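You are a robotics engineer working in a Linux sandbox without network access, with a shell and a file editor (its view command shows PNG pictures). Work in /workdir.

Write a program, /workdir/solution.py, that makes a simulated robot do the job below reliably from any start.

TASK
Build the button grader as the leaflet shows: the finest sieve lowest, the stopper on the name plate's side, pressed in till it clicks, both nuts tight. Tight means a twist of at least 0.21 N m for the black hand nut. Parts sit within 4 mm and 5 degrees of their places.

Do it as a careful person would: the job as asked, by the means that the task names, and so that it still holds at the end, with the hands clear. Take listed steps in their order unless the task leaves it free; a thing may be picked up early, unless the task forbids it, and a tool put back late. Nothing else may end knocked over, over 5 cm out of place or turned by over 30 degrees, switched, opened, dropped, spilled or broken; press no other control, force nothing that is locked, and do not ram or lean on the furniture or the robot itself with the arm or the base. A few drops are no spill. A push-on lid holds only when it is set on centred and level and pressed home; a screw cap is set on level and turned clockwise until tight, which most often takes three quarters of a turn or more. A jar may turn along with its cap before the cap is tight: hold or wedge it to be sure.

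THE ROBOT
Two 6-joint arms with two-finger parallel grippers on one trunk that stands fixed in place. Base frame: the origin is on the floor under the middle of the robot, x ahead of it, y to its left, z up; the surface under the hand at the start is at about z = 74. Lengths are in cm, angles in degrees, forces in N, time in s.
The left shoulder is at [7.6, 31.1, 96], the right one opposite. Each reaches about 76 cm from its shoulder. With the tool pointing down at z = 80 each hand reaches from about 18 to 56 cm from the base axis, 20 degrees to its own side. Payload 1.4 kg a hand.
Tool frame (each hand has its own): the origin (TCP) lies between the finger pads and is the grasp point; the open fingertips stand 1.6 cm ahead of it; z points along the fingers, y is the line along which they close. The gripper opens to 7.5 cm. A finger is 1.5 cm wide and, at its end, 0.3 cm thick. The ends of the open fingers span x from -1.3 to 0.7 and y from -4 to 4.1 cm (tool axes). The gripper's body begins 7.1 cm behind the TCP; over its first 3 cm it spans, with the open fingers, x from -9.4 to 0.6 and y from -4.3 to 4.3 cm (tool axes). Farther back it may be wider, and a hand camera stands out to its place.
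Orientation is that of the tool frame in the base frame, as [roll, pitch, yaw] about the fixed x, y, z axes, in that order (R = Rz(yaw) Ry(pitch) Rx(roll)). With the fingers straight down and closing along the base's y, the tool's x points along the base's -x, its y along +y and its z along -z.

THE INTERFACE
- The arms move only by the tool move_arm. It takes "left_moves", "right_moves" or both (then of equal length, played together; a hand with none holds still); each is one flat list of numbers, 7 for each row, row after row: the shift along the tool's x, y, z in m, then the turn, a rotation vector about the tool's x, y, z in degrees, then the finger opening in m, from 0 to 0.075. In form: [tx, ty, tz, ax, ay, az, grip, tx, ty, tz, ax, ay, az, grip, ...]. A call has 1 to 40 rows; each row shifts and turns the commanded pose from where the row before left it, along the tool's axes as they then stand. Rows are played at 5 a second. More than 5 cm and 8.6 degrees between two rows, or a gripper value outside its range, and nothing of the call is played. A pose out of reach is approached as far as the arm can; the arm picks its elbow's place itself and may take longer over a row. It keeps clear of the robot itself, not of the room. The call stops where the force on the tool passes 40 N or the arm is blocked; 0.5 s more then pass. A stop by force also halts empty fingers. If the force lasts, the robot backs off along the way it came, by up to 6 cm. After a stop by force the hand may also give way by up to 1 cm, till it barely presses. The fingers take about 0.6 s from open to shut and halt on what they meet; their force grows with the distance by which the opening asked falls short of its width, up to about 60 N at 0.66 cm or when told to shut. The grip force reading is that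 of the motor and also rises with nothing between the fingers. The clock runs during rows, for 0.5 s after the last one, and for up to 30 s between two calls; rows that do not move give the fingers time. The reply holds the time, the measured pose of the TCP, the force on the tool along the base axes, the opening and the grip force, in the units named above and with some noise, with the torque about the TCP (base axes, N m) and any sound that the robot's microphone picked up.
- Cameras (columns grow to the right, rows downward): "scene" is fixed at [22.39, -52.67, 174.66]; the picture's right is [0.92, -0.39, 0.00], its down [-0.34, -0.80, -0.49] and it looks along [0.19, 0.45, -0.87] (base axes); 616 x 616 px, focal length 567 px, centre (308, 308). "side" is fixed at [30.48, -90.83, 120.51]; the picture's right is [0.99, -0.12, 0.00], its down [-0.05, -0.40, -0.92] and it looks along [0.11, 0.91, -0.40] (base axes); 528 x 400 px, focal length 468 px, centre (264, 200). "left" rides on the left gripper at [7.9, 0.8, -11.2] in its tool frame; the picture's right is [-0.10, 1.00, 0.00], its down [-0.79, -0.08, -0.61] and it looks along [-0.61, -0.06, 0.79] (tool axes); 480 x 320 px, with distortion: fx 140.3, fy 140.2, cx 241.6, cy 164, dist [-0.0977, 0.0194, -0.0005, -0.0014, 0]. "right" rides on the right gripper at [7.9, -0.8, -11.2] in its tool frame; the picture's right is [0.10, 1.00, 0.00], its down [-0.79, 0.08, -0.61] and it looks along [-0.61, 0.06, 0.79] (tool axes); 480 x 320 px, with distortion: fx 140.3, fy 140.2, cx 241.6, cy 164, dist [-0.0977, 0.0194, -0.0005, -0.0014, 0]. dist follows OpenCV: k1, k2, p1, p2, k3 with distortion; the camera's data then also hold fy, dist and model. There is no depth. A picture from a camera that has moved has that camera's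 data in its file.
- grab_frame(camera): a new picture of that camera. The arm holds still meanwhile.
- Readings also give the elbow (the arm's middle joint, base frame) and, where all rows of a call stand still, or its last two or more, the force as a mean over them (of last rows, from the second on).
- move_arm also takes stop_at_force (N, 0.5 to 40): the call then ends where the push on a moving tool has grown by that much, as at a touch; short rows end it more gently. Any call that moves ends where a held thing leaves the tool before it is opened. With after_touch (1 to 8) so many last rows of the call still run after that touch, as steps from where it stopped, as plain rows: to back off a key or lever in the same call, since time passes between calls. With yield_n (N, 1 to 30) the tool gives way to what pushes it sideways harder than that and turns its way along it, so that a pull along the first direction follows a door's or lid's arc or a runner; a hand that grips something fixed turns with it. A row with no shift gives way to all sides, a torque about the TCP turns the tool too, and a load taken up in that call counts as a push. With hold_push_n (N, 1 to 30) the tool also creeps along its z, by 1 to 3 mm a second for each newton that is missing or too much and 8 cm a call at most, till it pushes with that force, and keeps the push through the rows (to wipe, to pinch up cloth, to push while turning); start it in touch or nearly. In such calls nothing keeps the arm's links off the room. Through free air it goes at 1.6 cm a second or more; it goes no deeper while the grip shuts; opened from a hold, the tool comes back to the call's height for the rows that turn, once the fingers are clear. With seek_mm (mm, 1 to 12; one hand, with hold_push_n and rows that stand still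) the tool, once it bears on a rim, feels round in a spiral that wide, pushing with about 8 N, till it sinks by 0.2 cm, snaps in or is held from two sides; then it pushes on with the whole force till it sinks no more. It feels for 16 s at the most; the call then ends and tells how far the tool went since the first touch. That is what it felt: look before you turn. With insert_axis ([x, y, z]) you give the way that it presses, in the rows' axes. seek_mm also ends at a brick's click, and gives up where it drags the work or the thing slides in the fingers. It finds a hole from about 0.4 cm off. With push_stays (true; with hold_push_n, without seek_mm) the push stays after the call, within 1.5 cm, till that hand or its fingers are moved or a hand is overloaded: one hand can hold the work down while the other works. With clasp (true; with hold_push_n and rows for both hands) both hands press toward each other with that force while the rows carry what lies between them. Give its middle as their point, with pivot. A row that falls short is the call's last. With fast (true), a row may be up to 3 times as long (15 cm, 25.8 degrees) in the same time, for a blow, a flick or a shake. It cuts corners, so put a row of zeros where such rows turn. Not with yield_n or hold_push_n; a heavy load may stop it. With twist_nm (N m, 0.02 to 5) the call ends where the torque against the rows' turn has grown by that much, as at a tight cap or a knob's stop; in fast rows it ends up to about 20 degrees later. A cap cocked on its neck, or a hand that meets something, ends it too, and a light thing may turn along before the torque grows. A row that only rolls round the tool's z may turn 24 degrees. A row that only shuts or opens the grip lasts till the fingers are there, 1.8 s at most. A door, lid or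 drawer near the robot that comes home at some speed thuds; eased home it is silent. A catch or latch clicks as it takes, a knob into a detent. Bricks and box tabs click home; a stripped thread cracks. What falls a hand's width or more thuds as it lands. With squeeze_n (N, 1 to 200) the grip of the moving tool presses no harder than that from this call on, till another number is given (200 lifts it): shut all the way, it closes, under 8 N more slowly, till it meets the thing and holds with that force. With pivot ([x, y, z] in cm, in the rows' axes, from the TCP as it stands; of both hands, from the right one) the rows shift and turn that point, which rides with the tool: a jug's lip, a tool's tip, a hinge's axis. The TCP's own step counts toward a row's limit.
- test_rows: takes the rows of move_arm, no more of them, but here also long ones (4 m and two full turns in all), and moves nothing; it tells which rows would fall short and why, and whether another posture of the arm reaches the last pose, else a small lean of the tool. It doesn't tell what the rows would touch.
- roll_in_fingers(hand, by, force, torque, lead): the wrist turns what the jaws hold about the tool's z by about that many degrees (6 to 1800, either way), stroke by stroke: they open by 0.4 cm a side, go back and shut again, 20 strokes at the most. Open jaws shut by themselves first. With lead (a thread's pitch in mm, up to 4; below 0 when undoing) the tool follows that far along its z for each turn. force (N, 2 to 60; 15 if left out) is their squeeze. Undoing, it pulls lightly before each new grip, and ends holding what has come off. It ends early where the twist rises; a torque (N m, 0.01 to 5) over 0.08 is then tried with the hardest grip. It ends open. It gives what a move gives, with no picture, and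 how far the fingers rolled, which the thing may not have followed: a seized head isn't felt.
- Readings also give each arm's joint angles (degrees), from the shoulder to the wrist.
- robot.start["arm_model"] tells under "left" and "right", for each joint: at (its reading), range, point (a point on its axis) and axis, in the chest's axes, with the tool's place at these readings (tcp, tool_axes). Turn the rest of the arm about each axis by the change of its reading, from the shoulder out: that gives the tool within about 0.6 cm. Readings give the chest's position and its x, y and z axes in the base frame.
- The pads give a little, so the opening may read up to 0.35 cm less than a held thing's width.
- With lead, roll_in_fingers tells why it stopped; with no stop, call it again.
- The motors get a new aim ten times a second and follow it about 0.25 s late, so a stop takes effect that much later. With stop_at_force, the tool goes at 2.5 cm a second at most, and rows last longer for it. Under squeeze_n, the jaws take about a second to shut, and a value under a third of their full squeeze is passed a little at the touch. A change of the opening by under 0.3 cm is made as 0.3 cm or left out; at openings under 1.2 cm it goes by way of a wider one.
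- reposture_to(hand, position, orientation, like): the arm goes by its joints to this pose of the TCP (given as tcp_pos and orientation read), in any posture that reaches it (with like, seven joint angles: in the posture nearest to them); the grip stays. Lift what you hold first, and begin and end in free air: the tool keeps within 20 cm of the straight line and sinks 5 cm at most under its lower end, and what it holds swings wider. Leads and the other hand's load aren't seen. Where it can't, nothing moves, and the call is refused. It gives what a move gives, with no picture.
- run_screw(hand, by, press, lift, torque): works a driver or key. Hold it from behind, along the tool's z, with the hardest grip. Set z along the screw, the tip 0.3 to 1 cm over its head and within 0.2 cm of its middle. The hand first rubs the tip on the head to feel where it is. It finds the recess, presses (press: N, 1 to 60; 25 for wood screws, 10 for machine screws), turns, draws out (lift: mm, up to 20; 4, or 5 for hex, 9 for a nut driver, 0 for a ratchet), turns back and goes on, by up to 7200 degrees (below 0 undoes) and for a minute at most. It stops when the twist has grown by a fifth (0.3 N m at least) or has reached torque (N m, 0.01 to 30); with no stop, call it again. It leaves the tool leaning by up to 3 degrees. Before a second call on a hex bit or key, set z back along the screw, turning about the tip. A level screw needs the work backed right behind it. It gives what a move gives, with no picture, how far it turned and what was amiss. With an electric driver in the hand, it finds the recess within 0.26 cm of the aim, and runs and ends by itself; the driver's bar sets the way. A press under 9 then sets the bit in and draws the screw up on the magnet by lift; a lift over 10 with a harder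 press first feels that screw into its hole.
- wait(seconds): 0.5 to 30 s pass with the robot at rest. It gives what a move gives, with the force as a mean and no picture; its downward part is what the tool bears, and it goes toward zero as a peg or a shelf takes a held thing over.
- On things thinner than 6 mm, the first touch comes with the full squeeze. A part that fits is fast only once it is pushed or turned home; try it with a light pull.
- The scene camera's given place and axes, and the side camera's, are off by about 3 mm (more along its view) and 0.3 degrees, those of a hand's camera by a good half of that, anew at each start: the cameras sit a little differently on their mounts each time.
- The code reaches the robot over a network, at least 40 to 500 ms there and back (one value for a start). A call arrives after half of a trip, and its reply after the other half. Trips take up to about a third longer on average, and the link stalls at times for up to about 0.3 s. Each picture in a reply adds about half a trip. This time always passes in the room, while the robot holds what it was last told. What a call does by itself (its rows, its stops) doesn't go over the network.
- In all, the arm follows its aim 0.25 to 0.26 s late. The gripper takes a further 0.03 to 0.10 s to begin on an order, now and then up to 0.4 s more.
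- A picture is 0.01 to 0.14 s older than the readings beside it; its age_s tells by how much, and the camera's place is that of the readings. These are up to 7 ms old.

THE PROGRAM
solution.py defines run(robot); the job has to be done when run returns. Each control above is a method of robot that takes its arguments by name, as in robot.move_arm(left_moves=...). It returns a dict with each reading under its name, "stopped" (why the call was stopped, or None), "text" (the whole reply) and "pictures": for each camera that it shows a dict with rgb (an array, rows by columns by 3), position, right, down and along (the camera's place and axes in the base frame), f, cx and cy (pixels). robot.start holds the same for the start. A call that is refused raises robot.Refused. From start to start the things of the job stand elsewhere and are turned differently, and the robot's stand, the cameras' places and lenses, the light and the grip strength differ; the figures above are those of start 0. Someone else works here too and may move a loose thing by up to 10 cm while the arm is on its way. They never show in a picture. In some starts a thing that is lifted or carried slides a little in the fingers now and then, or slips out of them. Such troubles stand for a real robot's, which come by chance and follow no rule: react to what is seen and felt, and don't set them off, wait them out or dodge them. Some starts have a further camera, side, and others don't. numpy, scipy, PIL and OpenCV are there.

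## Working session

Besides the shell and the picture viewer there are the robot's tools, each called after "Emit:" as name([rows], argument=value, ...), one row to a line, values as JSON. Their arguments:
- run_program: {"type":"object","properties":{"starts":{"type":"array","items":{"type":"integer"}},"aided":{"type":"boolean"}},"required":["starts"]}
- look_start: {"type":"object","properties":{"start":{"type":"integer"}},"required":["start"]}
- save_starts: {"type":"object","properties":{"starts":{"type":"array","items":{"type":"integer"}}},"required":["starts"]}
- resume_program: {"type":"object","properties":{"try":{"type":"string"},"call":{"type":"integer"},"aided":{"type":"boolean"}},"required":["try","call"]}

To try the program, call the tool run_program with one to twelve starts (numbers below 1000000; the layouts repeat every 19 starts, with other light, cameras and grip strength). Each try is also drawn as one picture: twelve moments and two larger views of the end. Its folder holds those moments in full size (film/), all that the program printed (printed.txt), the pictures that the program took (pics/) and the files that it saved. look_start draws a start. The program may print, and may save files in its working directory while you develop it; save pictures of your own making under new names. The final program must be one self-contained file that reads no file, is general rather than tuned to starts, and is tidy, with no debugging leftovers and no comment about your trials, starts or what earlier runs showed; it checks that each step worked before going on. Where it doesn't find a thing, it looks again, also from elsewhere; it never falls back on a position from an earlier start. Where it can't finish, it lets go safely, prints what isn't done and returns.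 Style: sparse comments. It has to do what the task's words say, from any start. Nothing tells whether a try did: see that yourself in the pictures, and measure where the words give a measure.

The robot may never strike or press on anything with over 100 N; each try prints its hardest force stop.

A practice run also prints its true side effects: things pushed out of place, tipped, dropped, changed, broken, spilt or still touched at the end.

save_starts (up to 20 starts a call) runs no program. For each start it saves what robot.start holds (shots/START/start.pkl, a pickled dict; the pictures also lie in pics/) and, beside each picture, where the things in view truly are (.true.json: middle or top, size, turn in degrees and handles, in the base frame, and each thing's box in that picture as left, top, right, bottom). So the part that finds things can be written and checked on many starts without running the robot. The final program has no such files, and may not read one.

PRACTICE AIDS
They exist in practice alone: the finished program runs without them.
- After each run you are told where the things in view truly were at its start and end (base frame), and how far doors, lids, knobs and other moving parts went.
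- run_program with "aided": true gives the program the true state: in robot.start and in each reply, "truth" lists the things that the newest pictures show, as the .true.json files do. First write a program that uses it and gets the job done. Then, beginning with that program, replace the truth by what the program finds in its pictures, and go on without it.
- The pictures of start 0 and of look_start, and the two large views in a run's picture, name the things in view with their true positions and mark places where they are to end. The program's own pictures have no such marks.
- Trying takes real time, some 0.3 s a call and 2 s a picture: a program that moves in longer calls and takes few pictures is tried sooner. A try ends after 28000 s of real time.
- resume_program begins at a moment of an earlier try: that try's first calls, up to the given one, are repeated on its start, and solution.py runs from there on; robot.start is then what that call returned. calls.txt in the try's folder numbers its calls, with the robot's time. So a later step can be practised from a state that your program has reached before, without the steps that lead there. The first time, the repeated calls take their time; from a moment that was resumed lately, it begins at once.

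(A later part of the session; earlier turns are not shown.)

```bash
cd /workdir && cat src/h_plan.py src/i_moves.py
```

```text
# ---------------------------------------------------------------- planning

TRUNK = [(np.eye(4), (0, SHELF_EDGE, 43, 1.2, 79.3, SHELF_TOP + 0.8))] + [(pose((0, y, 0)), (6, 0, 0, 6.5, 85, 104)) for y in (30, -30)]
# Width of the place where a thing is held, and the opening that goes round it.
WIDTHS = dict({kind: (0.8, 2.8) for kind in TRAYS}, lid=(2.1, 4.2), bar=(2.2, 4.2), buffer=(2.15, 4.0),
              nut=(2.9, 4.8), stopper=(2.95, 4.8))
Grasp = collections.namedtuple("Grasp", "T family opening width cost skew", defaults=[0])


def hold(x, y, tip, heading, tilt):
    """The tool pose whose pads meet the upright line at (x, y) and reach down to the height tip."""
    across = -0.3 + 0.016 * tilt
    drop = ((0.7 if tilt > 0 else -1.3) - across) * np.sin(np.radians(tilt))
    return tool_poses((x, y, tip + drop, heading, tilt, 0)) @ pose((-across, 0, -1.6))


def askew(T, angle):
    return pose(T[:3, 3], rot(angle * UP) @ T[:3, :3]) if angle else T


def over(T, height):
    """Tool poses drawn up: straight, or along the fingers where these lean away from the camera."""
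    T = T.copy()
    T[..., :3, 3] += height * np.where(T[..., 2:3, 0] > 0.1, T[..., :3, 2] / T[..., 2:3, 2], UP)
    return T


@functools.lru_cache(None)
def grasps(kind):
    """Ways to hold a thing; those of one family differ only by a turn that leaves the thing the same."""
    found, (width, opening) = [], WIDTHS[kind]
    for tilt in range(-30, 56, 5):
        cost = (max(abs(tilt - 12) - 8, 0) / 14) ** 2
        if kind in TRAYS:
            for way, s, quarter in itertools.product((1, -1), (-3, -1.5, 0, 1.5), range(4)):
                T = flat(0, 0, 0, 90 * quarter) @ hold(s, 5.29 * way, max(1.25, 0.07 * tilt - 1.9), 0, tilt)
                found.append(Grasp(T, (tilt, way, s), opening, width, cost + 0.1 * s * s))
        elif kind == "lid":
            for way, s in itertools.product((0, 180), (-1.5, 0, 1.5)):
                found.append(Grasp(flat(0, 0, 0, way) @ hold(s, 0, 1.7, 0, tilt), (tilt, way, s), opening, width, cost + 0.1 * s * s))
            found += [Grasp(hold(0, 0, 1.7, way, tilt), (tilt, way), 7.5, 5.9, cost + 1) for way in (90, -90)]
        elif kind == "bar":
            for way, s in itertools.product((0, 180), (-4, -2, 0, 2)):
                found.append(Grasp(flat(0, 0, 0, way) @ hold(s, 0, 0.15, 0, tilt), (tilt, s), opening, width, cost + 0.08 * s * s))
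        else:
            tip = dict(buffer=0.15, nut=0.4, stopper=1.05)[kind]
            found += [Grasp(hold(0, 0, tip, heading, tilt), tilt, opening, width, cost) for heading in range(0, 360, 10)]
    return found


def load_points(kind, in_hand):
    shape = SHAPES[kind]
    return apply(in_hand, shape.points[shape.rank < 80 / len(shape.points)])


def shortfall(value, need, want):
    return np.where(value < need, np.inf, np.clip((want - value) / (want - need), 0, 1) ** 2)


def slack(q):
    return np.minimum(q - LOWEST, HIGHEST - q).min(-1)


class Planner:
    """Judges the poses of one arm among the things that stand round it."""

    def __init__(self, world, arm, things=None, neighbour=True, push=0):
        self.world, self.arm, self.push = world, arm, push
        things = [thing for thing in world.things if thing.parent is not arm.hand] if things is None else things
        blocks = TRUNK + [(thing.W, block) for thing in things for block in BLOCKS[thing.kind]]
        if neighbour:
            other = world.other(arm)
            centres, radii = other.balls(other.linkage.q, other.width)
            chosen = (radii > 3) | (np.arange(len(radii)) % 3 == 0)
            blocks += [(pose(c), (0, 0, 0, r + 0.7, -r - 0.5, r + 0.5)) for c, r in zip(centres[chosen], radii[chosen])]
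        self.frames = np.float32([inv(W @ pose((b[0], 0, (b[4] + b[5]) / 2))) for W, b in blocks])
        self.sizes = np.float32([(b[1], b[2], (b[5] - b[4]) / 2, b[3]) for _, b in blocks])

    def distances(self, P, chosen=slice(None)):
        frames, sizes = self.frames[chosen], self.sizes[chosen]
        local = (np.float32(P) @ frames[:, :3, :3].reshape(-1, 3).T).reshape(len(P), -1, 3) + frames[:, :3, 3]
        x, y, z = np.moveaxis(np.abs(local) - sizes[:, :3], -1, 0)
        side = np.hypot(np.maximum(x, 0), np.maximum(y, 0)) + np.minimum(np.maximum(x, y), 0) - sizes[:, 3]
        return np.hypot(np.maximum(side, 0), np.maximum(z, 0)) + np.minimum(np.maximum(side, z), 0)

    def room(self, q, width, load=None, berth=0.0):
        """For each posture the least distance to things, to the table, and to what stands tall behind the work."""
        centres, radii = self.arm.balls(q, width, load)
        radii[:len(ARM_BALLS)] += berth
        near = self.distances(centres[:, ::7].reshape(-1, 3)).min(0) < 11
        near[0] = True
        gaps = self.distances(centres.reshape(-1, 3), near).min(1).reshape(len(q), -1) - radii
        floor = (centres[..., 2] - radii - TABLE)
        tall = np.maximum(lookup(self.world.tall, centres) - radii, floor - 28) if self.world.tall is not None else floor + 9
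        return gaps.min(1), floor, tall.min(1)

    def pose_costs(self, width, *stages):
        """How awkward each of several short moves is; a stage holds one pose of each."""
        T = np.stack(stages, 1)
        cost = np.full(len(T), np.inf)
        usable = np.flatnonzero(slack(self.arm.rough_angles(T)).min(1) > -6)
        q = self.arm.angles(T[usable])
        cost[usable] = 6 * shortfall(slack(q).min(1), 0, 14) + np.square(q[:, 0, 4:] / (55, 100)).sum(1)
        if self.push:
            cost[usable] += np.maximum(self.arm.give(q[:, 0], self.push) - 10, 0) ** 2 / 4
        eye, tip = T.mean(1)[:, :3] @ self.arm.camera.T[:, 3], T[:, 0, :3, 3]
        sight = eye[:, 0] + (tip - eye)[:, 0] * np.maximum(eye[:, 2] - SHELF_TOP, 0) / np.maximum((eye - tip)[:, 2], 0.1)
        cost += 6 * shortfall(np.where(tip[:, 2] < SHELF_TOP, sight, 99), SHELF_EDGE, SHELF_EDGE + 2)
        for failed in self.arm.failed:
            cost += 8 * np.exp(-norm((coordinates(T[:, 0]) - failed) / (4, 4, 4, 25, 15, 99)) ** 2)
        q, usable = q[np.isfinite(cost[usable])], np.flatnonzero(np.isfinite(cost))
        for k in range(0, len(usable), 60):
            gap, floor, tall = self.room(q[k:k + 60].reshape(-1, 6), width)
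            awkward = 8 * shortfall(gap, 0.15, 1.3) + 8 * shortfall(floor[:, :len(ARM_BALLS) + 7].min(1), 0.3, 1.5) + 20 * shortfall(tall, -9, 2)
            cost[usable[k:k + 60]] += awkward.reshape(-1, len(stages)).max(1)
        return cost

    def path(self, goal, width, load=None):
        """Places to pass on a clear way to the goal."""
        for effort in range(4):
            places = self.search(goal, width, load, effort)
            if len(places):
                return places
        raise NoWay(f"no clear way for the {self.arm.name} hand")

    def search(self, goal, width, load, effort):
        """The shortest way through a random graph whose legs are checked when they are first wanted."""
        start, scale = self.arm.place, np.array([1, 1, 1, 5, 3, 2])

        def cost_of(places, need):
            q = self.arm.angles(tool_poses(places))
            gap, floor, tall = self.room(q, width, load, 1.0 - effort / 3)
            gap = np.minimum(gap, floor.min(1))
            return 6 * shortfall(gap, need, 3.0) + shortfall(slack(q), spare, 6) + 30 * shortfall(tall, -9, 3), gap

        spare = min(0, slack(self.arm.linkage.q) - 1)
        ends = np.array([start, goal])
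        need = np.minimum(cost_of(ends, -9)[1] - 0.15, 1.0)
        random = np.random.default_rng(effort)
        share = random.uniform(-0.1, 1.1, (260, 1)) + random.normal(0, 0.2, (260, 6))
        nodes = start + share * (goal - start) + random.normal((0, 0, 4, 0, 0, 0), (8, 8, 5, 15, 6, 0), (260, 6))
        near = [end + (-back * np.cos(np.radians(end[3] * turn)), -back * np.sin(np.radians(end[3] * turn)), up, 0, 0, 0)
                for end in ends for up in (0, 3, 7, 13) for back, turn in ((0, 0), (6, 0), (13, 0), (6, 1), (13, 1))]
        close = np.repeat(ends, 150 * effort, 0)
        close += random.normal((0, 0, 2, 0, 0, 0), (5, 5, 3, 12, 8, 0), close.shape) * random.uniform(0.3, 2, (len(close), 1))
        nodes = np.vstack([near, random.permutation(np.vstack([nodes, close]))])
        if load is not None and effort < 2:
            nodes[:, 4:] = (start + goal)[4:] / 2
        nodes = np.vstack([ends, nodes[cost_of(nodes, 1.2 - 0.2 * effort)[0] < 3 + 3 * effort][:150 + 70 * effort]])
        lengths = norm((nodes[:, None] - nodes) / scale)
        costs, checked = lengths + 5, np.zeros(lengths.shape, bool)
        for attempt in range(1200):
            total, previous = dijkstra(costs * np.where(checked, 1, 1.15 + attempt / 150), indices=1, return_predecessors=True)
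            if np.isinf(total[0]):
                break
            way = [0]
            while way[-1] != 1:
                way.append(previous[way[-1]])
            legs = [leg for leg in zip(way, way[1:]) if not checked[leg]]
            if not legs:
                return nodes[way[1:]]
            for a, b in legs:
                places = np.linspace(nodes[a], nodes[b], int(lengths[a, b] / 1.2) + 3)
                least = np.min([0.3 * norm(places[:, :3] - end[:3]) + own for end, own in zip(ends, need)], 0)
                costs[a, b] = costs[b, a] = costs[a, b] + 1.2 * cost_of(places, np.minimum(least, 1.0 - 0.2 * effort))[0].sum()
                checked[a, b] = checked[b, a] = True
        return []

    def grasp_costs(self, kind, W, rise, skews=(0,)):
        """For each family of grasps its best member on a thing at W, with the cost; a skewed grip turns the thing."""
        options, best = [grasp._replace(skew=skew, opening=min(grasp.opening + abs(skew) / 20, 7.5))
                         for grasp in grasps(kind) for skew in skews], {}
        for opening in {grasp.opening for grasp in options}:
            some = [grasp for grasp in options if grasp.opening == opening]
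            T = W @ np.array([askew(grasp.T, grasp.skew) for grasp in some])
            for grasp, cost in zip(some, self.pose_costs(opening, T, over(T, rise))):
                cost += grasp.cost + (grasp.skew / 12) ** 2
                if cost < best.get(grasp.family, (np.inf,))[0]:
                    best[grasp.family] = (cost, grasp)
        return best

    def stroke_costs(self, W, rise):
        """For each tilt the grasp from which a nut at W turns clockwise best, with the cost and the angle."""
        options, best = grasps("nut"), {}
        T = W @ np.array([grasp.T for grasp in options])
        costs = self.pose_costs(options[0].opening, T, raised(T, rise)).reshape(-1, 36)
        for steps in range(3, 12):
            worst = np.max([np.roll(costs, k, 1) for k in range(steps + 1)], 0).ravel()
            for grasp, cost in zip(options, worst + 10 * shortfall(steps, 2, 12)):
                if cost + grasp.cost < best.get(grasp.family, (np.inf,))[0]:
                    best[grasp.family] = (cost + grasp.cost, grasp, 10 * steps)
        return best

    def clear(self, kind, W):
        """Whether a thing at W would stand free on the table."""
        P = apply(W, SHAPES[kind].points[SHAPES[kind].points[:, 2] < 3.1][::3])
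        return self.distances(P).min() > 2.2 and lookup(self.world.table, P).min() > 2


# ---------------------------------------------------------------- moving

# Places of the left hand from which it surveys the table; the right hand's are mirrored.
SURVEY = ((24, 30, 101, 0, 6), (31, 11, 103, -35, 12), (40, 17, 103, -80, 22), (52, 27, 102, -5, 36),
          (40, 40, 101, 75, 16), (33, 50, 99, 15, 8))
REST = (24, 42, 100, 5, 8)
# What errors in x, y, z and about them count for.
EVEN = (1, 1, 0.7, 0.08, 0.08, 0.1)


def mirrored(arm, place):
    return np.r_[place, 0] * (1, arm.side, 1, arm.side, 1, 1)


class Mover:
    def __init__(self, robot):
        self.robot, self.world = robot, World(robot)
        self.arms, self.belief = self.world.arms, self.world.belief

    def play(self, arm, route, free=True, force=(0, 0, 0), **options):
        """Plays a route of joint angles; free says that the hand touches nothing. Returns why it stopped, if it did."""
        before, rows = arm.linkage.q, np.array(arm.rows(route, force), float)
        for some in np.split(rows, range(40, len(rows), 40)):
            moves = {arm.name + "_moves": (some / (100, 100, 100, 1, 1, 1, 100)).ravel().tolist()}
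            reply = self.world.listen(self.robot.move_arm(**moves, **options))
            for row in some:
                arm.command = arm.command @ twist(row[:6])
            stopped, touched = reply["stopped"], "leant on" in reply["text"]
            if stopped or touched:
                break
        arm.read(reply, route)
        self.world.other(arm).read(reply)
        if stopped:
            arm.command = read_pose(reply, arm.name)
        if stopped or touched:
            arm.forget()
        elif free and len(route):
            arm.learn(before)
        if touched:
            raise Trouble("an arm touched something")
        if stopped and not ("twist_nm" in options and "torque" in stopped):
            raise Trouble(f"a move was stopped: {stopped}")
        return stopped

    def grip(self, arm, opening, squeeze=200):
        arm.grip = opening
        self.world.views.clear()
        self.play(arm, [], squeeze_n=squeeze)
        width = opening
        for _ in range(3):
            if abs(arm.width - width) < 0.1:
                break
            width = arm.width
            self.play(arm, [])

    def reach(self, arm, T, within=0.15, weights=EVEN):
        """Goes straight to a pose near by and corrects till the tool is there."""
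        if arm.trim(T, weights)[1] > 0.8:
            self.slide(arm, T, 0.4)
        for _ in range(5):
            q, error = arm.trim(T, weights)
            if error < within or np.allclose(q, arm.linkage.q):
                break
            if error > 2.5:
                raise Trouble(f"the {arm.name} hand is held back")
            self.play(arm, [q])

    def travel(self, arm, T, opening=None):
        load = None if arm.held is None else load_points(arm.held.kind, arm.held.T)
        width = arm.width if opening is None else max(arm.width, opening)
        places = Planner(self.world, arm).path(coordinates(T), width, load)
        arm.grip = arm.grip if opening is None else opening
        self.play(arm, arm.route(places, 1.0 if load is None else 0.7))

    def slide(self, arm, T, pace=0.4, free=True):
        self.play(arm, arm.route([coordinates(T)], pace), free)

    def rest(self, arm):
        if norm(arm.place - mirrored(arm, REST)) > 6:
            self.travel(arm, tool_poses(mirrored(arm, REST)))

    def survey(self):
        world = self.world
        large = [kind for kind in KIT if SHAPES[kind].radius > 3 and kind != "bar"]
        world.look("scene")
        world.search(large, 1)
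        for arm in self.arms.values():
            clear = arm.place + (-2, 0, max(0, 101 - arm.place[2]), 0, 0, 0)
            self.play(arm, arm.route([clear, mirrored(arm, SURVEY[0])]))
        for arm in self.arms.values():
            for place in SURVEY:
                self.play(arm, arm.route([mirrored(arm, place)]))
                world.look(arm.name)
                if len(world.things) < 3:
                    world.search(large, 1)
            self.play(arm, arm.route([mirrored(arm, REST)]))
        world.look("scene")
        world.search(KIT, 13)
        for thing in world.all("base") + world.all("lid"):
            world.turn_round(thing, world.recall(13))
        world.map_table()
```

```bash
cd /workdir && cat src/j_parts.py
```

```text
# ---------------------------------------------------------------- picking and placing

SEATS = [(kind, pose((0, 0, 3.3 + PITCH * k))) for k, kind in enumerate(TRAYS)] \
    + [("lid", pose((0, 0, 18.3))), ("stopper", pose((0, HOLE_Y, 18.85))), ("bar", pose((0, 0, ROD_SHOULDER)))] \
    + [(kind, pose((s * ROD_X, 0, z))) for kind, z in (("buffer", 22.7), ("nut", 23.7)) for s in (1, -1)]
# Heights over its seat: where a part that is out of line is stopped, and below which it has surely entered.
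ENTRY = dict(dict.fromkeys(NESTING, (0.5, 0.25)), stopper=(0.8, 0.6), bar=(3.2, 2.85), buffer=(2.0, 1.65), nut=(1.0, 0.84))
# Offsets along the hand camera's line of sight, where it judges worst.
TRIALS = (0, 0, 0.2, -0.2, 0.4, -0.4)
HOVER = 4.5
PRESS = 27
CORNERS = np.array([(1, 1), (1, -1), (-1, 1), (-1, -1)])
# How a held thing may give in the fingers, along and about the tool's axes.
SLIDE = np.array([0.1, 0.03, 0.1, 0.3, 1.5, 0.3])
Move = collections.namedtuple("Move", "cost arm pick place")


def spread(thing, shift, lean, turn, height=None):
    return np.array([shift, shift, shift if height is None else height, lean, lean, turn * (thing.shape.radius > 3)])


def seen(support, least=0.3):
    wanted, got = support
    return got > least * wanted + 1


def gap_under(thing, G):
    """How far the highest part of a thing is over its place."""
    off = inv(G) @ thing.W
    return off[2, 3] + np.abs(off[2, :2]) @ thing.shape.high[:2] * (thing.shape.radius > 3)


def tipped(corner, offset, height, lean):
    """A tray or lid over its seat with one corner of its foot lowest, and shifted toward that corner."""
    pivot, axis = np.r_[4.8 * corner, 0], unit(np.cross(UP, np.r_[corner, 0]))
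    return pose(pivot + np.r_[offset * corner, height], rot(lean * axis)) @ pose(-pivot)


def cheapest(options):
    return min((entry[0] for entry in options.values()), default=np.inf)


def best_move(picks, places):
    moves = [Move(picks[key][0] + places[key][0], key[0], picks[key][1], places[key][1]) for key in picks if key in places]
    return min(moves, key=lambda move: move.cost, default=Move(np.inf, None, None, None))


class Handler(Mover):
    def __init__(self, robot):
        super().__init__(robot)
        self.base, self.built, self.came_from = None, [], None

    @property
    def loose(self):
        return [thing for thing in self.world.things if thing.parent is None and thing is not self.base]

    @property
    def stack(self):
        return [thing for thing in self.built if thing.kind in NESTING]

    def goal(self, kind, seat):
        """A part's seat, shifted toward the middle of the part that it nests in."""
        if not self.stack or kind not in NESTING + ("stopper",):
            return self.base.W @ seat
        T = self.stack[-1].T
        return self.base.W @ flat(*T[:2, 3], 0, 0.6 * yaw_of(T)) @ seat

    def options(self, kind, W, things, rise=HOVER, turning=False, skews=(0,), push=0):
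        """The ways in which either hand can hold a thing at W."""
        found = {}
        for arm in self.arms.values():
            planner = Planner(self.world, arm, things, False, push)
            costs = planner.stroke_costs(W, rise) if turning else planner.grasp_costs(kind, W, rise, skews)
            found.update({(arm, family): entry for family, entry in costs.items()})
        return found

    def pick_options(self, thing):
        found = self.options(thing.kind, thing.W, self.others(thing))
        if cheapest(found) > 7 and thing.shape.radius > 3:
            found = self.options(thing.kind, thing.W, self.others(thing), skews=(0, 12, -12, 24, -24))
        return found

    def seat_options(self, kind, G, things):
        if kind == "stopper":
            things = [Body(thing.W, kind="handle") if thing.kind == "lid" else thing for thing in things]
        push = PRESS * (kind == "stopper" and not self.world.latched)
        return self.options(kind, G, things, ENTRY[kind][0] + 1.0, kind == "nut", push=push)

    def others(self, thing):
        return [other for other in self.world.things if other is not thing]

    def spots(self, thing, things, count):
        """Free places on the table, most of them where both hands reach."""
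        planner, random, found = Planner(self.world, self.arms["left"], things, False), np.random.default_rng(len(self.built)), []
        for attempt in range(1500):
            centre = thing.W[:2, 3] if attempt % 3 == 2 else (36, 0)
            W = flat(*random.normal(centre, np.array([7, 12]) * (1 + attempt / 500)), TABLE, random.uniform(0, 360))
            if 22 < W[0, 3] < 62 and planner.clear(thing.kind, W):
                found.append(W)
                if len(found) == count:
                    break
        return found

    def best_detour(self, thing, picks, places, later=(), keep_free=()):
        """The best place at which to set a thing down on its way, with the move that takes it there."""
        things, best = self.others(thing), (np.inf, None, None)
        for k, W in enumerate(self.spots(thing, things + list(keep_free), 40)):
            here = self.options(thing.kind, W, things + list(later))
            first = best_move(picks, here)
            onward = best_move(here, places).cost if places else cheapest(here)
            cost = first.cost + min(onward, 40 + 0.3 * norm(W[:2, 3] - (36, 0)))
            if cost < best[0]:
                best = (cost, first, W)
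            if k >= 12 and best[0] < cheapest(picks) + 12:
                break
        return best

    def sight(self, arm, thing, sigma, *cameras):
        """Measures a thing anew; returns its support."""
        self.belief.loosen(thing, sigma)
        return self.world.look(arm.name, *cameras)[1][thing]

    def forget(self, thing):
        if thing in self.built or thing is self.base and self.built:
            return
        self.world.things.remove(thing)
        if thing is not self.base:
            G = self.goal(*SEATS[len(self.built)])
            self.world.lost[thing.kind] = G if norm((G - thing.W)[:2, 3]) < 1.5 else thing.W

    def lose(self, thing, why):
        self.forget(thing)
        raise Trouble(f"the {thing.kind} {why}")

    def pick(self, thing, move):
        """Takes a thing, whose axes are first renamed to suit the grasp at its goal."""
        arm, grasp, world = move.arm, move.place, self.world
        approach = askew(grasp.T, move.pick.skew)
        doubt = spread(thing, 0.15, 0.1, 0.6, 0.02) if on_table(thing.W) else spread(thing, 0.5, 2.5, 2.5)
        world.hang(thing, None, thing.W @ move.pick.T @ inv(grasp.T), doubt)
        self.rest(world.other(arm))
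        world.views.clear()
        arm.failed.append(coordinates(thing.W @ approach))
        self.travel(arm, over(thing.W @ approach, HOVER), move.pick.opening)
        for height in (2.3, 0):
            support = self.sight(arm, thing, spread(thing, 0.05, 0, 0.2, 0), *["scene"] * (not on_table(thing.W)))
            if not seen(support) or height and on_table(thing.W) and world.has_rival(thing):
                self.lose(thing, "is not where it was")
            self.reach(arm, over(thing.W @ approach, height), 0.12 + 0.04 * height)
        self.grip(arm, 0, 6 if thing.kind == "buffer" else 200)
        if abs(arm.width - grasp.width) > 0.4:
            self.lose(thing, "was not gripped")
        thing.T = thing.W @ approach @ inv(grasp.T)
        self.sight(arm, thing, np.maximum(spread(thing, 0.15, 0.15, 1.8, 0.015) * (1 + abs(move.pick.skew) / 10), doubt))
        arm.held, self.came_from = thing, thing.W
        world.hang(thing, arm.hand, thing.W, spread(thing, 0.06, 1.0, 0.7))
        arm.failed.pop()
        arm.unsettle(2)
        self.withdraw(arm, HOVER - 0.5)
        self.check_hold(arm)

    def check_hold(self, arm, *cameras, share=1.0):
        """Measures how the held thing lies in the fingers."""
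        thing, world = arm.held, self.world
        if arm.width < 0.4:
            arm.held = None
            self.lose(thing, "has slipped out")
        if thing.shape.radius > 3:
            self.belief.loosen(thing, share * SLIDE, about=arm.hand)
        else:
            self.belief.loosen(thing, spread(thing, 0.04 * share ** 2, share, 0, 0.15 * share))
        views, support = world.look(arm.name, *cameras)
        if share == 1 and thing.shape.radius > 3 and not seen(support[thing], 0.6):
            own, twin = Belief(), Body(thing.T, arm.hand, thing.kind)
            own.reset(twin, np.zeros(6))
            own.loosen(twin, 4 * SLIDE, about=arm.hand)
            wanted, got = own.fit(views, [twin], self.others(thing) + [twin, arm.hand], WIDE)[twin]
            if got > support[thing][1] + 0.2 * wanted:
                thing.T = twin.T
                self.belief.loosen(thing, 2 * SLIDE, about=arm.hand)
                support = self.belief.fit(views, world.things, world.scene, NARROW)
        return support[thing]

    def carry(self, arm, G, height):
        self.travel(arm, raised(G, height) @ inv(arm.held.T))
        self.check_hold(arm, "scene")
        if not seen(self.world.support[self.base], 0.25):
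            self.lose(self.base, "is not where it was")

    def let_go(self, arm, parent):
        thing, arm.held = arm.held, None
        if thing:
            self.world.hang(thing, parent, thing.W, spread(thing, 0.08, 0.6, 0.8))
        self.grip(arm, min(arm.width + 1.7, 7.5))
        arm.unsettle(2)

    def withdraw(self, arm, height=3.2):
        self.slide(arm, (over if arm.place[2] < SHELF_TOP else raised)(arm.hand.W, height), 0.5)

    def set_down(self, arm, W):
        thing = arm.held
        self.travel(arm, raised(W, 3) @ inv(thing.T))
        self.check_hold(arm, "scene")
        self.reach(arm, raised(W, 0.7) @ inv(thing.T), 0.25)
        self.slide(arm, raised(W, -0.15) @ inv(thing.T), 0.2, False)
        self.let_go(arm, None)
        self.world.hang(thing, None, flat(*thing.W[:2, 3], TABLE, yaw_of(thing.W)), spread(thing, 0.2, 0.1, 1.5, 0.02))
        self.withdraw(arm)
        if not seen(self.sight(arm, thing, np.zeros(6))):
            self.lose(thing, "did not stay where it was set down")

    def plan_fetch(self, kind, seat, detours=0):
        """The cost of bringing a part to its seat, the part, the first move and, if it goes by the table, the place."""
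        parts = [thing for thing in self.loose if thing.kind == kind]
        parts = [thing for thing in parts if not on_table(thing.W)] or parts
        places = self.seat_options(kind, self.goal(kind, seat), self.others(parts[0]))
        picks = {thing: self.pick_options(thing) for thing in parts}
        thing = min(parts, key=lambda part: (best_move(picks[part], places).cost, cheapest(picks[part])))
        move = best_move(picks[thing], places)
        if move.cost > cheapest(picks[thing]) + cheapest(places) + 5 + 4 * detours:
            cost, first, W = self.best_detour(thing, picks[thing], places)
            if cost + 3 < move.cost:
                return cost, thing, first, W
        return move.cost, thing, move, None

    def fetch(self, kind, seat, plan):
        for detours in range(1, 5):
            _, thing, move, W = plan
            if not move.arm:
                break
            self.pick(thing, move)
            if W is None:
                return move.arm
            self.set_down(move.arm, W)
            plan = self.plan_fetch(kind, seat, detours)
        raise Trouble(f"found no way to bring the {kind} to its seat")

    def wiggle(self, arm, G, radius, turn, rows=24):
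        """Leads the held thing round a place in a dying spiral."""
        k = np.arange(rows + 1)
        ways = np.c_[radius * np.cos(0.8 * k), radius * np.sin(0.8 * k), 0 * k, turn * np.sin(1.15 * k)] * (1 - k[:, None] / rows)
        self.play(arm, [arm.angles(G @ flat(*way) @ inv(arm.held.T)) for way in ways], False)

    def worst_offset(self, top, seat):
        return max([thing.T[:2, 3] for thing in self.stack] + [(inv(self.base.W @ seat) @ top.W)[:2, 3]], key=norm)

    def centre(self, arm, thing, seat, within=0.26):
        """Works the stack into line by its top part, which the hand grips."""
        for _ in range(3):
            worst = self.worst_offset(thing, seat)
            if norm(worst) < within:
                break
            top = Body(inv(arm.hand.W) @ thing.W, arm.hand, thing.kind)
            for share in (-0.06 * len(self.stack), 0.05):
                G = self.base.W @ flat(*share * np.clip(worst / 0.25, -1, 1), 0) @ seat
                way = unit((G - top.W)[:3, 3] * (1, 1, 0))
                for push in (0.5, 1.5, 3, 4.5, 6):
                    down = 0.7 + 8 * np.clip(gap_under(top, G) - 0.1, 0, 0.3)
                    self.play(arm, [arm.angles(G @ inv(top.T))] * 2, False, push * way - down * UP)
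                    if (G - top.W)[:3, 3] @ way < 0.08:
                        break
            self.play(arm, [arm.linkage.q] * 2, False)
            self.measure_stack(arm, 0.15)

    def loosen_stack(self, shift):
        for thing in self.stack:
            self.belief.loosen(thing, spread(thing, shift, 0, 4 * shift, 0))

    def measure_stack(self, arm, shift):
        self.loosen_stack(shift)
        if arm.held:
            self.check_hold(arm, "scene")
        else:
            self.world.look(arm.name, "scene")

    def nest(self, arm, seat):
        """Dips one corner of a tray or lid into the opening, draws it against both walls, and lays it level."""
        thing = arm.held

        def aim(*tip):
            return self.goal(thing.kind, seat) @ tipped(corner, *tip) @ inv(thing.T)

        self.carry(arm, self.goal(thing.kind, seat), 2.0)
        G, tried = self.goal(thing.kind, seat), np.zeros(4)
        for _ in range(6):
            stages = [np.array([G @ tipped(corner, *tip) @ inv(thing.T) for corner in CORNERS])
                      for tip in ((-0.3, 1.2, 4.5), (0.25, 0.1, 4.5))]
            costs = np.minimum(Planner(self.world, arm).pose_costs(arm.width, *stages), 30)
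            k = np.argmin(costs + tried + 5 * CORNERS @ (inv(self.base.W) @ G)[:2, 3])
            corner, tried[k] = CORNERS[k], tried[k] + 3
            for _ in range(3):
                self.reach(arm, aim(-0.35, 1.1, 4.5))
                self.check_hold(arm, "scene", share=0.3)
                if arm.trim(aim(-0.35, 1.1, 4.5), EVEN)[1] < 0.25:
                    break
            self.slide(arm, aim(-0.35, 0.0, 4.5), 0.15, False)
            way = [aim(*tip) for tip in ((0.25, 0.0, 4.5), (0.25, -0.15, 2), (0.2, -0.25, 0), (0, -0.2, 0))]
            self.play(arm, arm.route(np.repeat(coordinates(np.array(way)), 2, 0), 0.15), False)
            for wiggled in (False, True):
                self.measure_stack(arm, 0.05)
                if gap_under(thing, self.goal(thing.kind, seat)) < 0.3:
                    return self.centre(arm, thing, seat)
                if not wiggled:
                    self.wiggle(arm, raised(self.goal(thing.kind, seat), -0.15), 0.4, 2.5)
            self.slide(arm, raised(arm.hand.W, 1.4), 0.3)
        raise Trouble(f"the {thing.kind} would not go in")

    def enter(self, arm, seat):
        """Lines the held part up in free air and lowers it; where it lands on a rim, feels round and tries close by."""
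        thing = arm.held
        blocked, entered = ENTRY[thing.kind]
        weights = (1, 1, 0.4, 0.05, 0.05, 0.16 if thing.kind == "bar" else 0.02)

        def aim(height):
            G = self.goal(thing.kind, seat)
            return shifted(G, trial * unit((G - arm.camera.W)[:3, 3] * (1, 1, 0)) + height * UP)

        self.carry(arm, self.goal(thing.kind, seat), blocked + 1.2)
        for k, trial in enumerate(TRIALS):
            for _ in range(4):
                self.reach(arm, aim(blocked + 0.5) @ inv(thing.T), 0.07, weights)
                self.check_hold(arm, *["scene"] * (k > 0), share=0.3)
                if arm.trim(aim(blocked + 0.5) @ inv(thing.T), weights)[1] < 0.12:
                    break
            q = arm.trim(aim(entered - 0.35) @ inv(thing.T), weights)[0]
            self.play(arm, np.linspace(arm.linkage.q, q, 5)[1:], False)
            for wiggled in (False, True):
                self.check_hold(arm, share=0.3)
                if gap_under(thing, self.goal(thing.kind, seat)) < entered:
                    off = (self.goal(thing.kind, seat) - thing.W)[:3, 3] * (1, 1, 0)
                    thing.T = inv(arm.hand.W) @ shifted(thing.W, off * np.clip(1 - 0.1 / (norm(off) + 1e-6), 0, 1))
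                    return
                if not wiggled:
                    self.wiggle(arm, aim(entered - 0.2), 0.3, 1.2)
            self.slide(arm, aim(blocked + 0.9) @ inv(thing.T), 0.3, False)
        raise Trouble(f"the {thing.kind} would not go in")

    def seated(self, thing, seat):
        G = self.goal(thing.kind, seat)
        off = inv(G) @ thing.W
        turned = thing.shape.radius > 3 and abs(yaw_of(off)) > 3
        return gap_under(thing, G) < (0.25 if thing.kind in NESTING else 0.55) and norm(off[:2, 3]) < 0.4 and not turned

    def sits(self, arm, thing, seat):
        """Checks a part that was let go, which may have dropped the last bit onto its seat."""
        wanted, got = support = self.sight(arm, thing, spread(thing, 0.03, 0.2, 0.2), "scene")
        if not self.seated(thing, seat):
            W = thing.W
            self.world.hang(thing, self.base, self.goal(thing.kind, seat), spread(thing, 0.2, 1, 1.5))
            support = self.sight(arm, thing, np.zeros(6), "scene")
            if support[1] / (support[0] + 1) < got / (wanted + 1) - 0.02:
                self.world.hang(thing, self.base, W, spread(thing, 0.2, 1, 1.5))
        return seen(support, 0.1 if thing.kind == "buffer" else 0.3) and self.seated(thing, seat)
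```

```bash
cd /workdir && cat src/k_base.py; cat my/dev.py my/dev2.py
```

```text
# ---------------------------------------------------------------- drawing the base near

GYRATION, DRAG = 10.0, 6.0
PULLS = np.array([(s, length * np.cos(a), length * np.sin(a)) for s in (1, -1) for length in (4, 8)
                  for a in np.radians(np.arange(0, 360, 30))])
# Heading off the line toward the other rod, and tilt, of a hand that takes a rod low down.
ROD_GRASPS = np.array(list(itertools.product(range(-66, 67, 22), (63, 72))), float)
ROD_HEIGHT = 8.5


def flats(B):
    """Poses on the table from an array of x, y and yaw."""
    return tool_poses(np.stack(np.broadcast_arrays(B[..., 0], B[..., 1], TABLE, B[..., 2], 0, 0), -1)) * (-1, 1, -1, 1)


def dragged(B, pulls, steps=4):
    """The places that a base slides through while one of its rods is pulled."""
    way = [B]
    for _ in range(steps):
        turn = np.radians(way[-1][..., 2])
        lever = ROD_X * pulls[..., :1] * np.stack([-np.sin(turn), np.cos(turn)], -1)
        step = pulls[..., 1:] / steps
        spin = (lever * step).sum(-1, keepdims=True) / (GYRATION ** 2 + ROD_X ** 2)
        way.append(way[-1] + np.concatenate([step - spin * lever, np.degrees(spin)], -1))
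    return np.stack(np.broadcast_arrays(*way), -2)


def rod_grasps(B, end):
    """Tool poses that hold the rod at one end of a base."""
    B, end = B[..., None, :], np.asarray(end)[..., None]
    turn = np.radians(B[..., 2])
    return tool_poses(np.stack(np.broadcast_arrays(
        B[..., 0] + end * ROD_X * np.cos(turn), B[..., 1] + end * ROD_X * np.sin(turn), TABLE + ROD_HEIGHT,
        B[..., 2] + 90 + 90 * end + ROD_GRASPS[:, 0], ROD_GRASPS[:, 1], 0), -1))


def intrusion(B, P):
    """How deep the deepest of the points lies inside each base's outline."""
    W = flats(B)
    local = np.einsum("...ni,...ij->...nj", P[:, :2] - W[..., None, :2, 3], W[..., :2, :2])
    return (SHAPES["base"].high[:2] - np.abs(local)).min(-1).max(-1)


class Hauler(Handler):
    def top_cost(self, B):
        """How awkward the bar and the nuts would be with the base at each place."""
        W, arms = flats(B), self.arms.values()
        options = [grasp for grasp in grasps("bar") if grasp.family[0] in (10, 20, 30, 40) and grasp.family[1] in (-2, 0)]
        T = raised(W, ROD_SHOULDER + 4.2)[:, None] @ np.array([grasp.T for grasp in options])
        q = np.array([arm.rough_angles(T) for arm in arms])
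        bar = 6 * shortfall(slack(q), 0, 14) + np.square(q[..., 4:] / (55, 100)).sum(-1) + [grasp.cost for grasp in options]
        cost = np.minimum(bar.min((0, 2)), 12) + 0.06 * np.abs(B[:, 1] - np.median([thing.W[1, 3] for thing in self.loose]))
        for end in (1, -1):
            rod = W[:, :2, 3] + end * ROD_X * W[:, :2, 0]
            away = np.min([norm(rod - arm.origin[:2, 3]) for arm in arms], 0)
            cost += np.clip(away - 43, 0, 4) ** 2 / 8 + np.maximum(away - 47, 0) + np.maximum(33 - away, 0)
        return cost + sum(self.shadow_cost(W, thing) for thing in self.loose if thing.kind not in TRAYS)

    def shadow_cost(self, W, thing):
        """How much the base would be in the way of an arm that reaches low for a far part."""
        berths = [np.zeros(len(W))]
        for arm in self.arms.values():
            line = (thing.W - arm.origin)[:2, 3]
            posts = np.array([W[:, :2, 3] + end * ROD_X * W[:, :2, 0] for end in (1, 0, -1)]) - arm.origin[:2, 3]
            apart = norm(posts - np.clip(posts @ line / (line @ line), 0, 1)[..., None] * line) - [[0], [6.5], [0]]
            berths.append(apart.min(0) + np.maximum(58 - norm(line), 0) - np.maximum(norm(line) - 68, 0) * 3)
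        return 2 * np.clip((8.5 - np.max(berths, 0)) / 3, 0, 2) ** 2

    def plan_pulls(self, banned):
        """A beam search for the pulls that bring the base well within reach; returns them with the places passed."""
        start = np.array([*self.base.W[:2, 3], yaw_of(self.base.W)])
        outline = np.array([(x, y, 0, 1) for x in (-11.5, -4, 4, 11.5) for y in (-7, 0, 7)]).T
        parts = [apply(thing.W, thing.shape.points[thing.shape.rank < 20 / len(thing.shape.rank)]) for thing in self.loose]
        B, effort, hits, pulls = start[None], np.zeros(1), np.zeros((1, len(parts)), bool), np.zeros((1, 0), int)
        best = (self.top_cost(B)[0] - 1, pulls[0])
        for level in range(6):
            before, pull = np.divmod(np.arange(len(B) * len(PULLS)), len(PULLS))
            way = dragged(B[before], PULLS[pull])[:, ::2]
            margin = lookup(self.world.table, np.swapaxes(flats(way) @ outline, -1, -2)).min(-1)
            T = rod_grasps(way[:, ::2], PULLS[pull, :1])
            ease = np.max([slack(arm.rough_angles(T)).min(1) for arm in self.arms.values()], (0, 2))
            keep = (margin[:, 1:].min(1) >= np.minimum(margin[:, 0], 3)) & (ease > 4) & ~(np.isin(pull, banned) & (level == 0))
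            if not keep.any():
                break
            before, pull, way = before[keep], pull[keep], way[keep]
            hits = hits[before] | np.array([intrusion(way[:, 1:], P).max(1) > -1.5 for P in parts]).T
            B, pulls = way[:, -1], np.c_[pulls[before], pull]
            effort = effort[before] + 0.3 + 0.03 * norm(PULLS[pull, 1:]) + shortfall(ease[keep], 3, 12)
            total = self.top_cost(B) + effort + 0.8 * hits.sum(1)
            order = np.argsort(total)
            order = order[np.sort(np.unique((B[order] / (2.5, 2.5, 12)).round(), axis=0, return_index=True)[1])[:30]]
            if total[order[0]] < best[0]:
                best = (total[order[0]], pulls[order[0]])
            B, effort, hits, pulls = B[order], effort[order], hits[order], pulls[order]
        places = [start]
        for pull in best[1]:
            places += list(dragged(places[-1], PULLS[pull])[1:])
        return best[1], np.array(places)

    def stand_ins(self, B):
        base = Body(flats(B), kind="base")
        return [base] + [Body(thing.T, base, thing.kind) for thing in self.built]

    def pull(self, pull, way):
        """Takes a rod low down and draws it; returns False where no hand can."""
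        ends = rod_grasps(way[[0, -1]], pull[0])
        back = ends[0].copy()
        back[:, :2, 3] -= 4.5 * unit(back[:, :2, 2])
        costs = {arm: Planner(self.world, arm, neighbour=False).pose_costs(3.4, ends[0], back)
                 + Planner(self.world, arm, self.loose, False).pose_costs(3.4, ends[1]) for arm in self.arms.values()}
        arm = min(costs, key=lambda arm: costs[arm].min())
        k, base = costs[arm].argmin(), self.base
        if np.isinf(costs[arm][k]):
            return False
        grasp, ready = inv(base.W) @ ends[0][k], inv(base.W) @ back[k]
        self.rest(self.world.other(arm))
        self.travel(arm, base.W @ ready, 3.4)
        if not seen(self.sight(arm, base, spread(base, 0.05, 0, 0.2, 0))):
            self.lose(base, "is not where it was")
        self.reach(arm, base.W @ ready, 0.3)
        self.reach(arm, base.W @ grasp, 0.2)
        self.grip(arm, 0, 35)
        if abs(arm.width - 1.35) > 0.4:
            raise Trouble("the rod was not gripped")
        lead = arm.lead.copy()
        for B in way[1:]:
            arm.unsettle(2)
            self.play(arm, arm.route([coordinates(flats(B) @ grasp)], 0.25), force=DRAG * unit(np.r_[pull[1:], 0]))
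            W = arm.hand.W @ inv(grasp)
            rod = apply(W, (pull[0] * ROD_X, 0, ROD_HEIGHT))[:2] - apply(base.W, (pull[0] * ROD_X, 0, 0))[:2]
            now = dragged(np.array([*base.W[:2, 3], yaw_of(base.W)]), np.r_[pull[0], rod])[-1]
            self.world.hang(base, None, flats(now), spread(base, 0.4, 0.15, 3, 0.02))
            self.loosen_stack(0.05)
            self.world.look(arm.name, "scene")
        arm.lead = lead
        self.play(arm, [arm.linkage.q] * 3, False)
        self.grip(arm, 3.4)
        self.slide(arm, shifted(arm.hand.W, np.r_[-4.5 * unit(arm.hand.W[:2, 2]), 0]))
        if not seen(self.sight(arm, base, spread(base, 0.2, 0.05, 1, 0), "scene")):
            self.lose(base, "did not follow the pull")
        return True

    def shut_in(self, thing, later):
        """Whether a part that is easily picked now would be hard to pick beside the moved base."""
        if norm((thing.W - later[0].W)[:2, 3]) > 28:
            return False
        then = cheapest(self.options(thing.kind, thing.W, later + [other for other in self.loose if other is not thing]))
        return then > 8 and then > cheapest(self.pick_options(thing)) + 4

    def set_aside(self, thing, way):
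        picks, later = self.pick_options(thing), self.stand_ins(way[-1])
        seat = next(seat for kind, seat in SEATS[len(self.built):] if kind == thing.kind)
        places = self.seat_options(thing.kind, later[0].W @ seat, later) if thing.kind == "bar" else {}
        _, move, W = self.best_detour(thing, picks, places, later, [Body(flats(B), kind="base") for B in way]) \
            if picks else (0, None, None)
        if move:
            self.pick(thing, move)
            self.set_down(move.arm, W)
        return move is not None

    def draw_near(self):
        """Walks the base, rod by rod, to where the hands can work on its top; parts in the way are set aside first."""
        banned, moved = [], []
        for _ in range(30):
            pulls, way = self.plan_pulls(banned)
            if not len(pulls):
                return
            near = [thing for thing in self.loose if intrusion(way[1:5], apply(thing.W, thing.shape.points)).max() > -1.2]
            hidden = (thing for thing in self.loose if thing not in moved and self.shut_in(thing, self.stand_ins(way[-1])))
            thing = near[0] if near else next(hidden, None)
            moved.append(thing)
            if not (thing and self.set_aside(thing, way)):
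                banned = [] if not near and self.pull(PULLS[pulls[0]], way[:5]) else banned + [pulls[0]]

# ---- dev hooks
import pickle, time, traceback, os
np.set_printoptions(precision=2,suppress=True,linewidth=200)
LOG=open('log.txt','a',buffering=1);T0=time.time();CALLS=[0]
def say(*a): print('%4.0f #%d'%(time.time()-T0,CALLS[0]),*a,file=LOG)
def draw(e,k=2):
    im=cv2.resize(e.view.rgb[:,:,::-1].astype(np.uint8),None,fx=k,fy=k,interpolation=cv2.INTER_CUBIC)
    if len(e.owner):
        W=np.array([b.W for b in e.bodies])[e.owner];uv=e.view.project(np.einsum('nij,nj->ni',W[:,:3,:3],e.local)+W[:,:3,3])
        for u,h in zip(uv,e.match): cv2.circle(im,tuple(int(round(((x+.5)*k-.5)*16)) for x in u),10,(0,255,0) if h>.5 else (0,255,255) if h>.15 else (0,0,255),-1,cv2.LINE_AA,4)
    return im
NAME={'grader base':'base','white catch pan':'white','wooden lid':'lid','cross bar':'bar','rubber buffer':'buffer','orange stopper':'stopper','black hand nut':'nut'}
class Proxy:
    def __init__(s,r): s.r=r;s.start=r.start;s.Refused=r.Refused;s.truth=None
    def __getattr__(s,n):
        f=getattr(s.r,n)
        def g(**k):
            CALLS[0]+=1;o=f(**k)
            if o.get('truth'): s.truth=o['truth']
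            if o.get('stopped'): say('STOPPED',o['stopped'])
            for l in o.get('text','').split('\n'):
                if n!='grab_frame' and not l.startswith(('clock','left_','right_','chest','left joints','right joints')): say('TEXT',l)
            return o
        return g
_look=World.look
def look(s,*n,**k):
    r=_look(s,*n,**k)
    if s.things and s.table is not None:
        for name,e in zip(n,s.belief.edges): cv2.imwrite('o%04d_%s.jpg'%(CALLS[0],name),draw(e),[cv2.IMWRITE_JPEG_QUALITY,88])
    return r
World.look=look
def true_rel(m,kind,near=None):
    """true centre of a thing in the true base's frame, yaw against the base, tilt"""
    tr=m.robot.truth or [];T=[t for t in tr if NAME.get(t['name'],t['name'].split()[0])==kind and 'box' not in t['name']]
    b=[t for t in tr if t['name']=='grader base']
    if b: m.tb=flat(*b[0]['centre'][:2],TABLE,b[0]['yaw'])
    if not T or not hasattr(m,'tb'): return None
    t=min(T,key=lambda t:norm(np.array(t['centre'])-near)) if near is not None else T[0]
    return apply(inv(m.tb),t['centre']),round(wrap(t['yaw']-yaw_of(m.tb)),1),t.get('tilt')
def save_state(m,name):
    r=m.robot;m.robot=m.world.robot=None;v=m.world.views;m.world.views=v[-2:];e=m.belief.edges;m.belief.edges=None
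    ids={id(s):k for k,s in SHAPES.items()}
    class P(pickle.Pickler):
        def persistent_id(s,o):
            if id(o) in ids: return ('shape',ids[id(o)])
            if isinstance(o,type) and globals().get(o.__name__) is o and o.__module__==Body.__module__: return ('class',o.__name__)
        def reducer_override(s,o):
            if type(o).__module__==Body.__module__ and not isinstance(o,(type,tuple)) and hasattr(o,'__dict__'): return (object.__new__,(type(o),),o.__dict__)
            return NotImplemented
    try: P(open(name+'.pkl','wb')).dump((CALLS[0],m.__dict__))
    except Exception as x: say('save failed',x)
    m.robot=m.world.robot=r;m.world.views=v;m.belief.edges=e;say('STATE',name)
def load_state(cls,robot,path):
    class U(pickle.Unpickler):
        def persistent_load(s,p): return SHAPES[p[1]] if p[0]=='shape' else globals()[p[1]]
    m=object.__new__(cls);CALLS[0],d=U(open(path,'rb')).load();m.__dict__.update(d);m.robot=m.world.robot=robot
    return m
def wrapm(cls,name,before=None,after=None):
    f=getattr(cls,name)
    def g(s,*a,**k):
        if before: before(s,*a,**k)
        r=f(s,*a,**k)
        if after: after(s,r,*a,**k)
        return r
    setattr(cls,name,g)
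def xy(T): return np.r_[T[:2,3],yaw_of(T)].round(1)
def tr(s,th):
    t=true_rel(s,th.kind,th.W[:3,3]+(0,0,th.shape.middle[2]))
    return '' if t is None else 'TRUE %s %s %s'%(t[0]-(0,0,th.shape.middle[2]),t[1],t[2])
def a_sight(s,r,arm,th,sigma,*c):
    rel=untwist(inv(s.base.W)@th.W) if th is not s.base else xy(th.W)
    say('  sight',th.kind,r.round(),'rel',rel,tr(s,th) if th is not s.base else xy(getattr(s,'tb',np.eye(4))),'hand' if arm.held is th else '', untwist(s.T0@th.T) if arm.held is th and hasattr(s,'T0') else '')
    if th is s.base: true_rel(s,'base')
wrapm(Handler,'sight',None,a_sight)
def b_pick(s,th,m): s.T0=m.place.T;say('pick',th.kind,xy(th.W),m.arm.name,'%.1f'%m.cost,m.pick.family)
wrapm(Handler,'pick',b_pick)
wrapm(Handler,'set_down',lambda s,a,W:say('set_down',xy(W)))
wrapm(Handler,'enter',lambda s,a,W:say('enter'),lambda s,r,a,W:(say('entered'),save_state(s,'in%d'%len(s.built))))
wrapm(Handler,'let_go',lambda s,a,p:say('let_go'))
wrapm(Handler,'best_detour',None,lambda s,r,*a:say('detour',a[0].kind,'%.1f'%r[0]))
wrapm(Hauler,'plan_pulls',None,lambda s,r,b:say('pulls',PULLS[r[0]].round().tolist(),r[1][0],r[1][-1],s.top_cost(r[1][[0,-1]])))
wrapm(Hauler,'pull',None,lambda s,r,p,w:say('pulled',r,'wanted',w[-1],'got',xy(s.base.W)))
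wrapm(Builder,'step',lambda s:(save_state(s,'step%d'%len(s.built)+('_%d'%s.setbacks if s.setbacks else '')),say('==',(SEATS+[('end',)])[len(s.built)][0])))
wrapm(Builder,'turn',None,lambda s,r,a,n,g,x,y,*p,**k:k.get('free') or say('  turn %.0f %.0f'%(x,y),a.torque,'lag',a.lag-a.lead[:,0],'h %.2f'%(n.W[2,3]-97.7)))
wrapm(Mover,'grip',None,lambda s,r,a,o,*k:o or say('  width',a.width))
wrapm(Handler,'check_hold',None,lambda s,r,arm,*a,**k:a_sight(s,r,arm,arm.held,0))
wrapm(Handler,'wiggle',lambda s,*a:say('wiggle'))
wrapm(Handler,'nest',lambda s,a,W:say('nest'),lambda s,r,a,W:say('nested'))
def b_reach(s,*a,**k): s.c0=CALLS[0]
def a_reach(s,r,arm,T,*a,**k): say('    reach',CALLS[0]-s.c0,'err',(arm.hand.W-T)[:3,3],'lead',*arm.lead.T)
wrapm(Mover,'reach',b_reach,a_reach)
def show_stack(s):
    t={x['name'].split()[0]:x for x in (s.robot.truth or []) if 'box' not in x['name']}
    if 'grader' not in t: return
    b=t['grader'];W=flat(*b['centre'][:2],TABLE,b['yaw']);n=[{'lid':'wooden'}.get(x.kind,x.kind) for x in s.built if x.kind in TRAYS+('lid',)]
    say('  stack true',xy(W),*[apply(inv(W),t[k]['centre'])[:2].round(1) for k in n if k in t],'est',*[x.T[:2,3].round(1) for x in s.built[:7]])
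wrapm(Hauler,'pull',None,lambda s,*a:show_stack(s))
wrapm(Handler,'centre',lambda s,*a:show_stack(s),lambda s,*a:show_stack(s))
wrapm(Handler,'centre',lambda s,*a:save_state(s,"cen%d"%CALLS[0]))
def all_true(s):
    s.robot.grab_frame(camera='scene')
    say('  truth',*['%s %s %s/%s;'%(t['name'].split()[-1] if 'sieve' not in t['name'] else t['name'].split()[0],np.round(t['centre'],1).tolist(),t['yaw'],t.get('tilt')) for t in (s.robot.truth or []) if 'box' not in t['name'] and (t.get('tilt') or 0)>4])
_init=Trouble.__init__
def _t(s,*a): say('TROUBLE',*a);Exception.__init__(s,*a)
Trouble.__init__=_t
wrapm(Builder,'recover',lambda s:(save_state(s,'rec%d'%CALLS[0]),say('recover')))
wrapm(World,'search',None,lambda s,r,k,*c:say('search',[x for x in KIT if len(s.all(x))<KIT[x]]))
wrapm(World,'free_fit',None,lambda s,r,k,*a:say('free_fit',k,'%.1f'%r.score,xy(r.thing.W),'z %.1f lean %.0f'%(r.thing.W[2,3],lean_of(r.thing.W))))
wrapm(Builder,'true_up',lambda s:show_stack(s),lambda s,r:show_stack(s))
wrapm(Hauler,'set_aside',lambda s,t,w:say('set_aside',t.kind))
```

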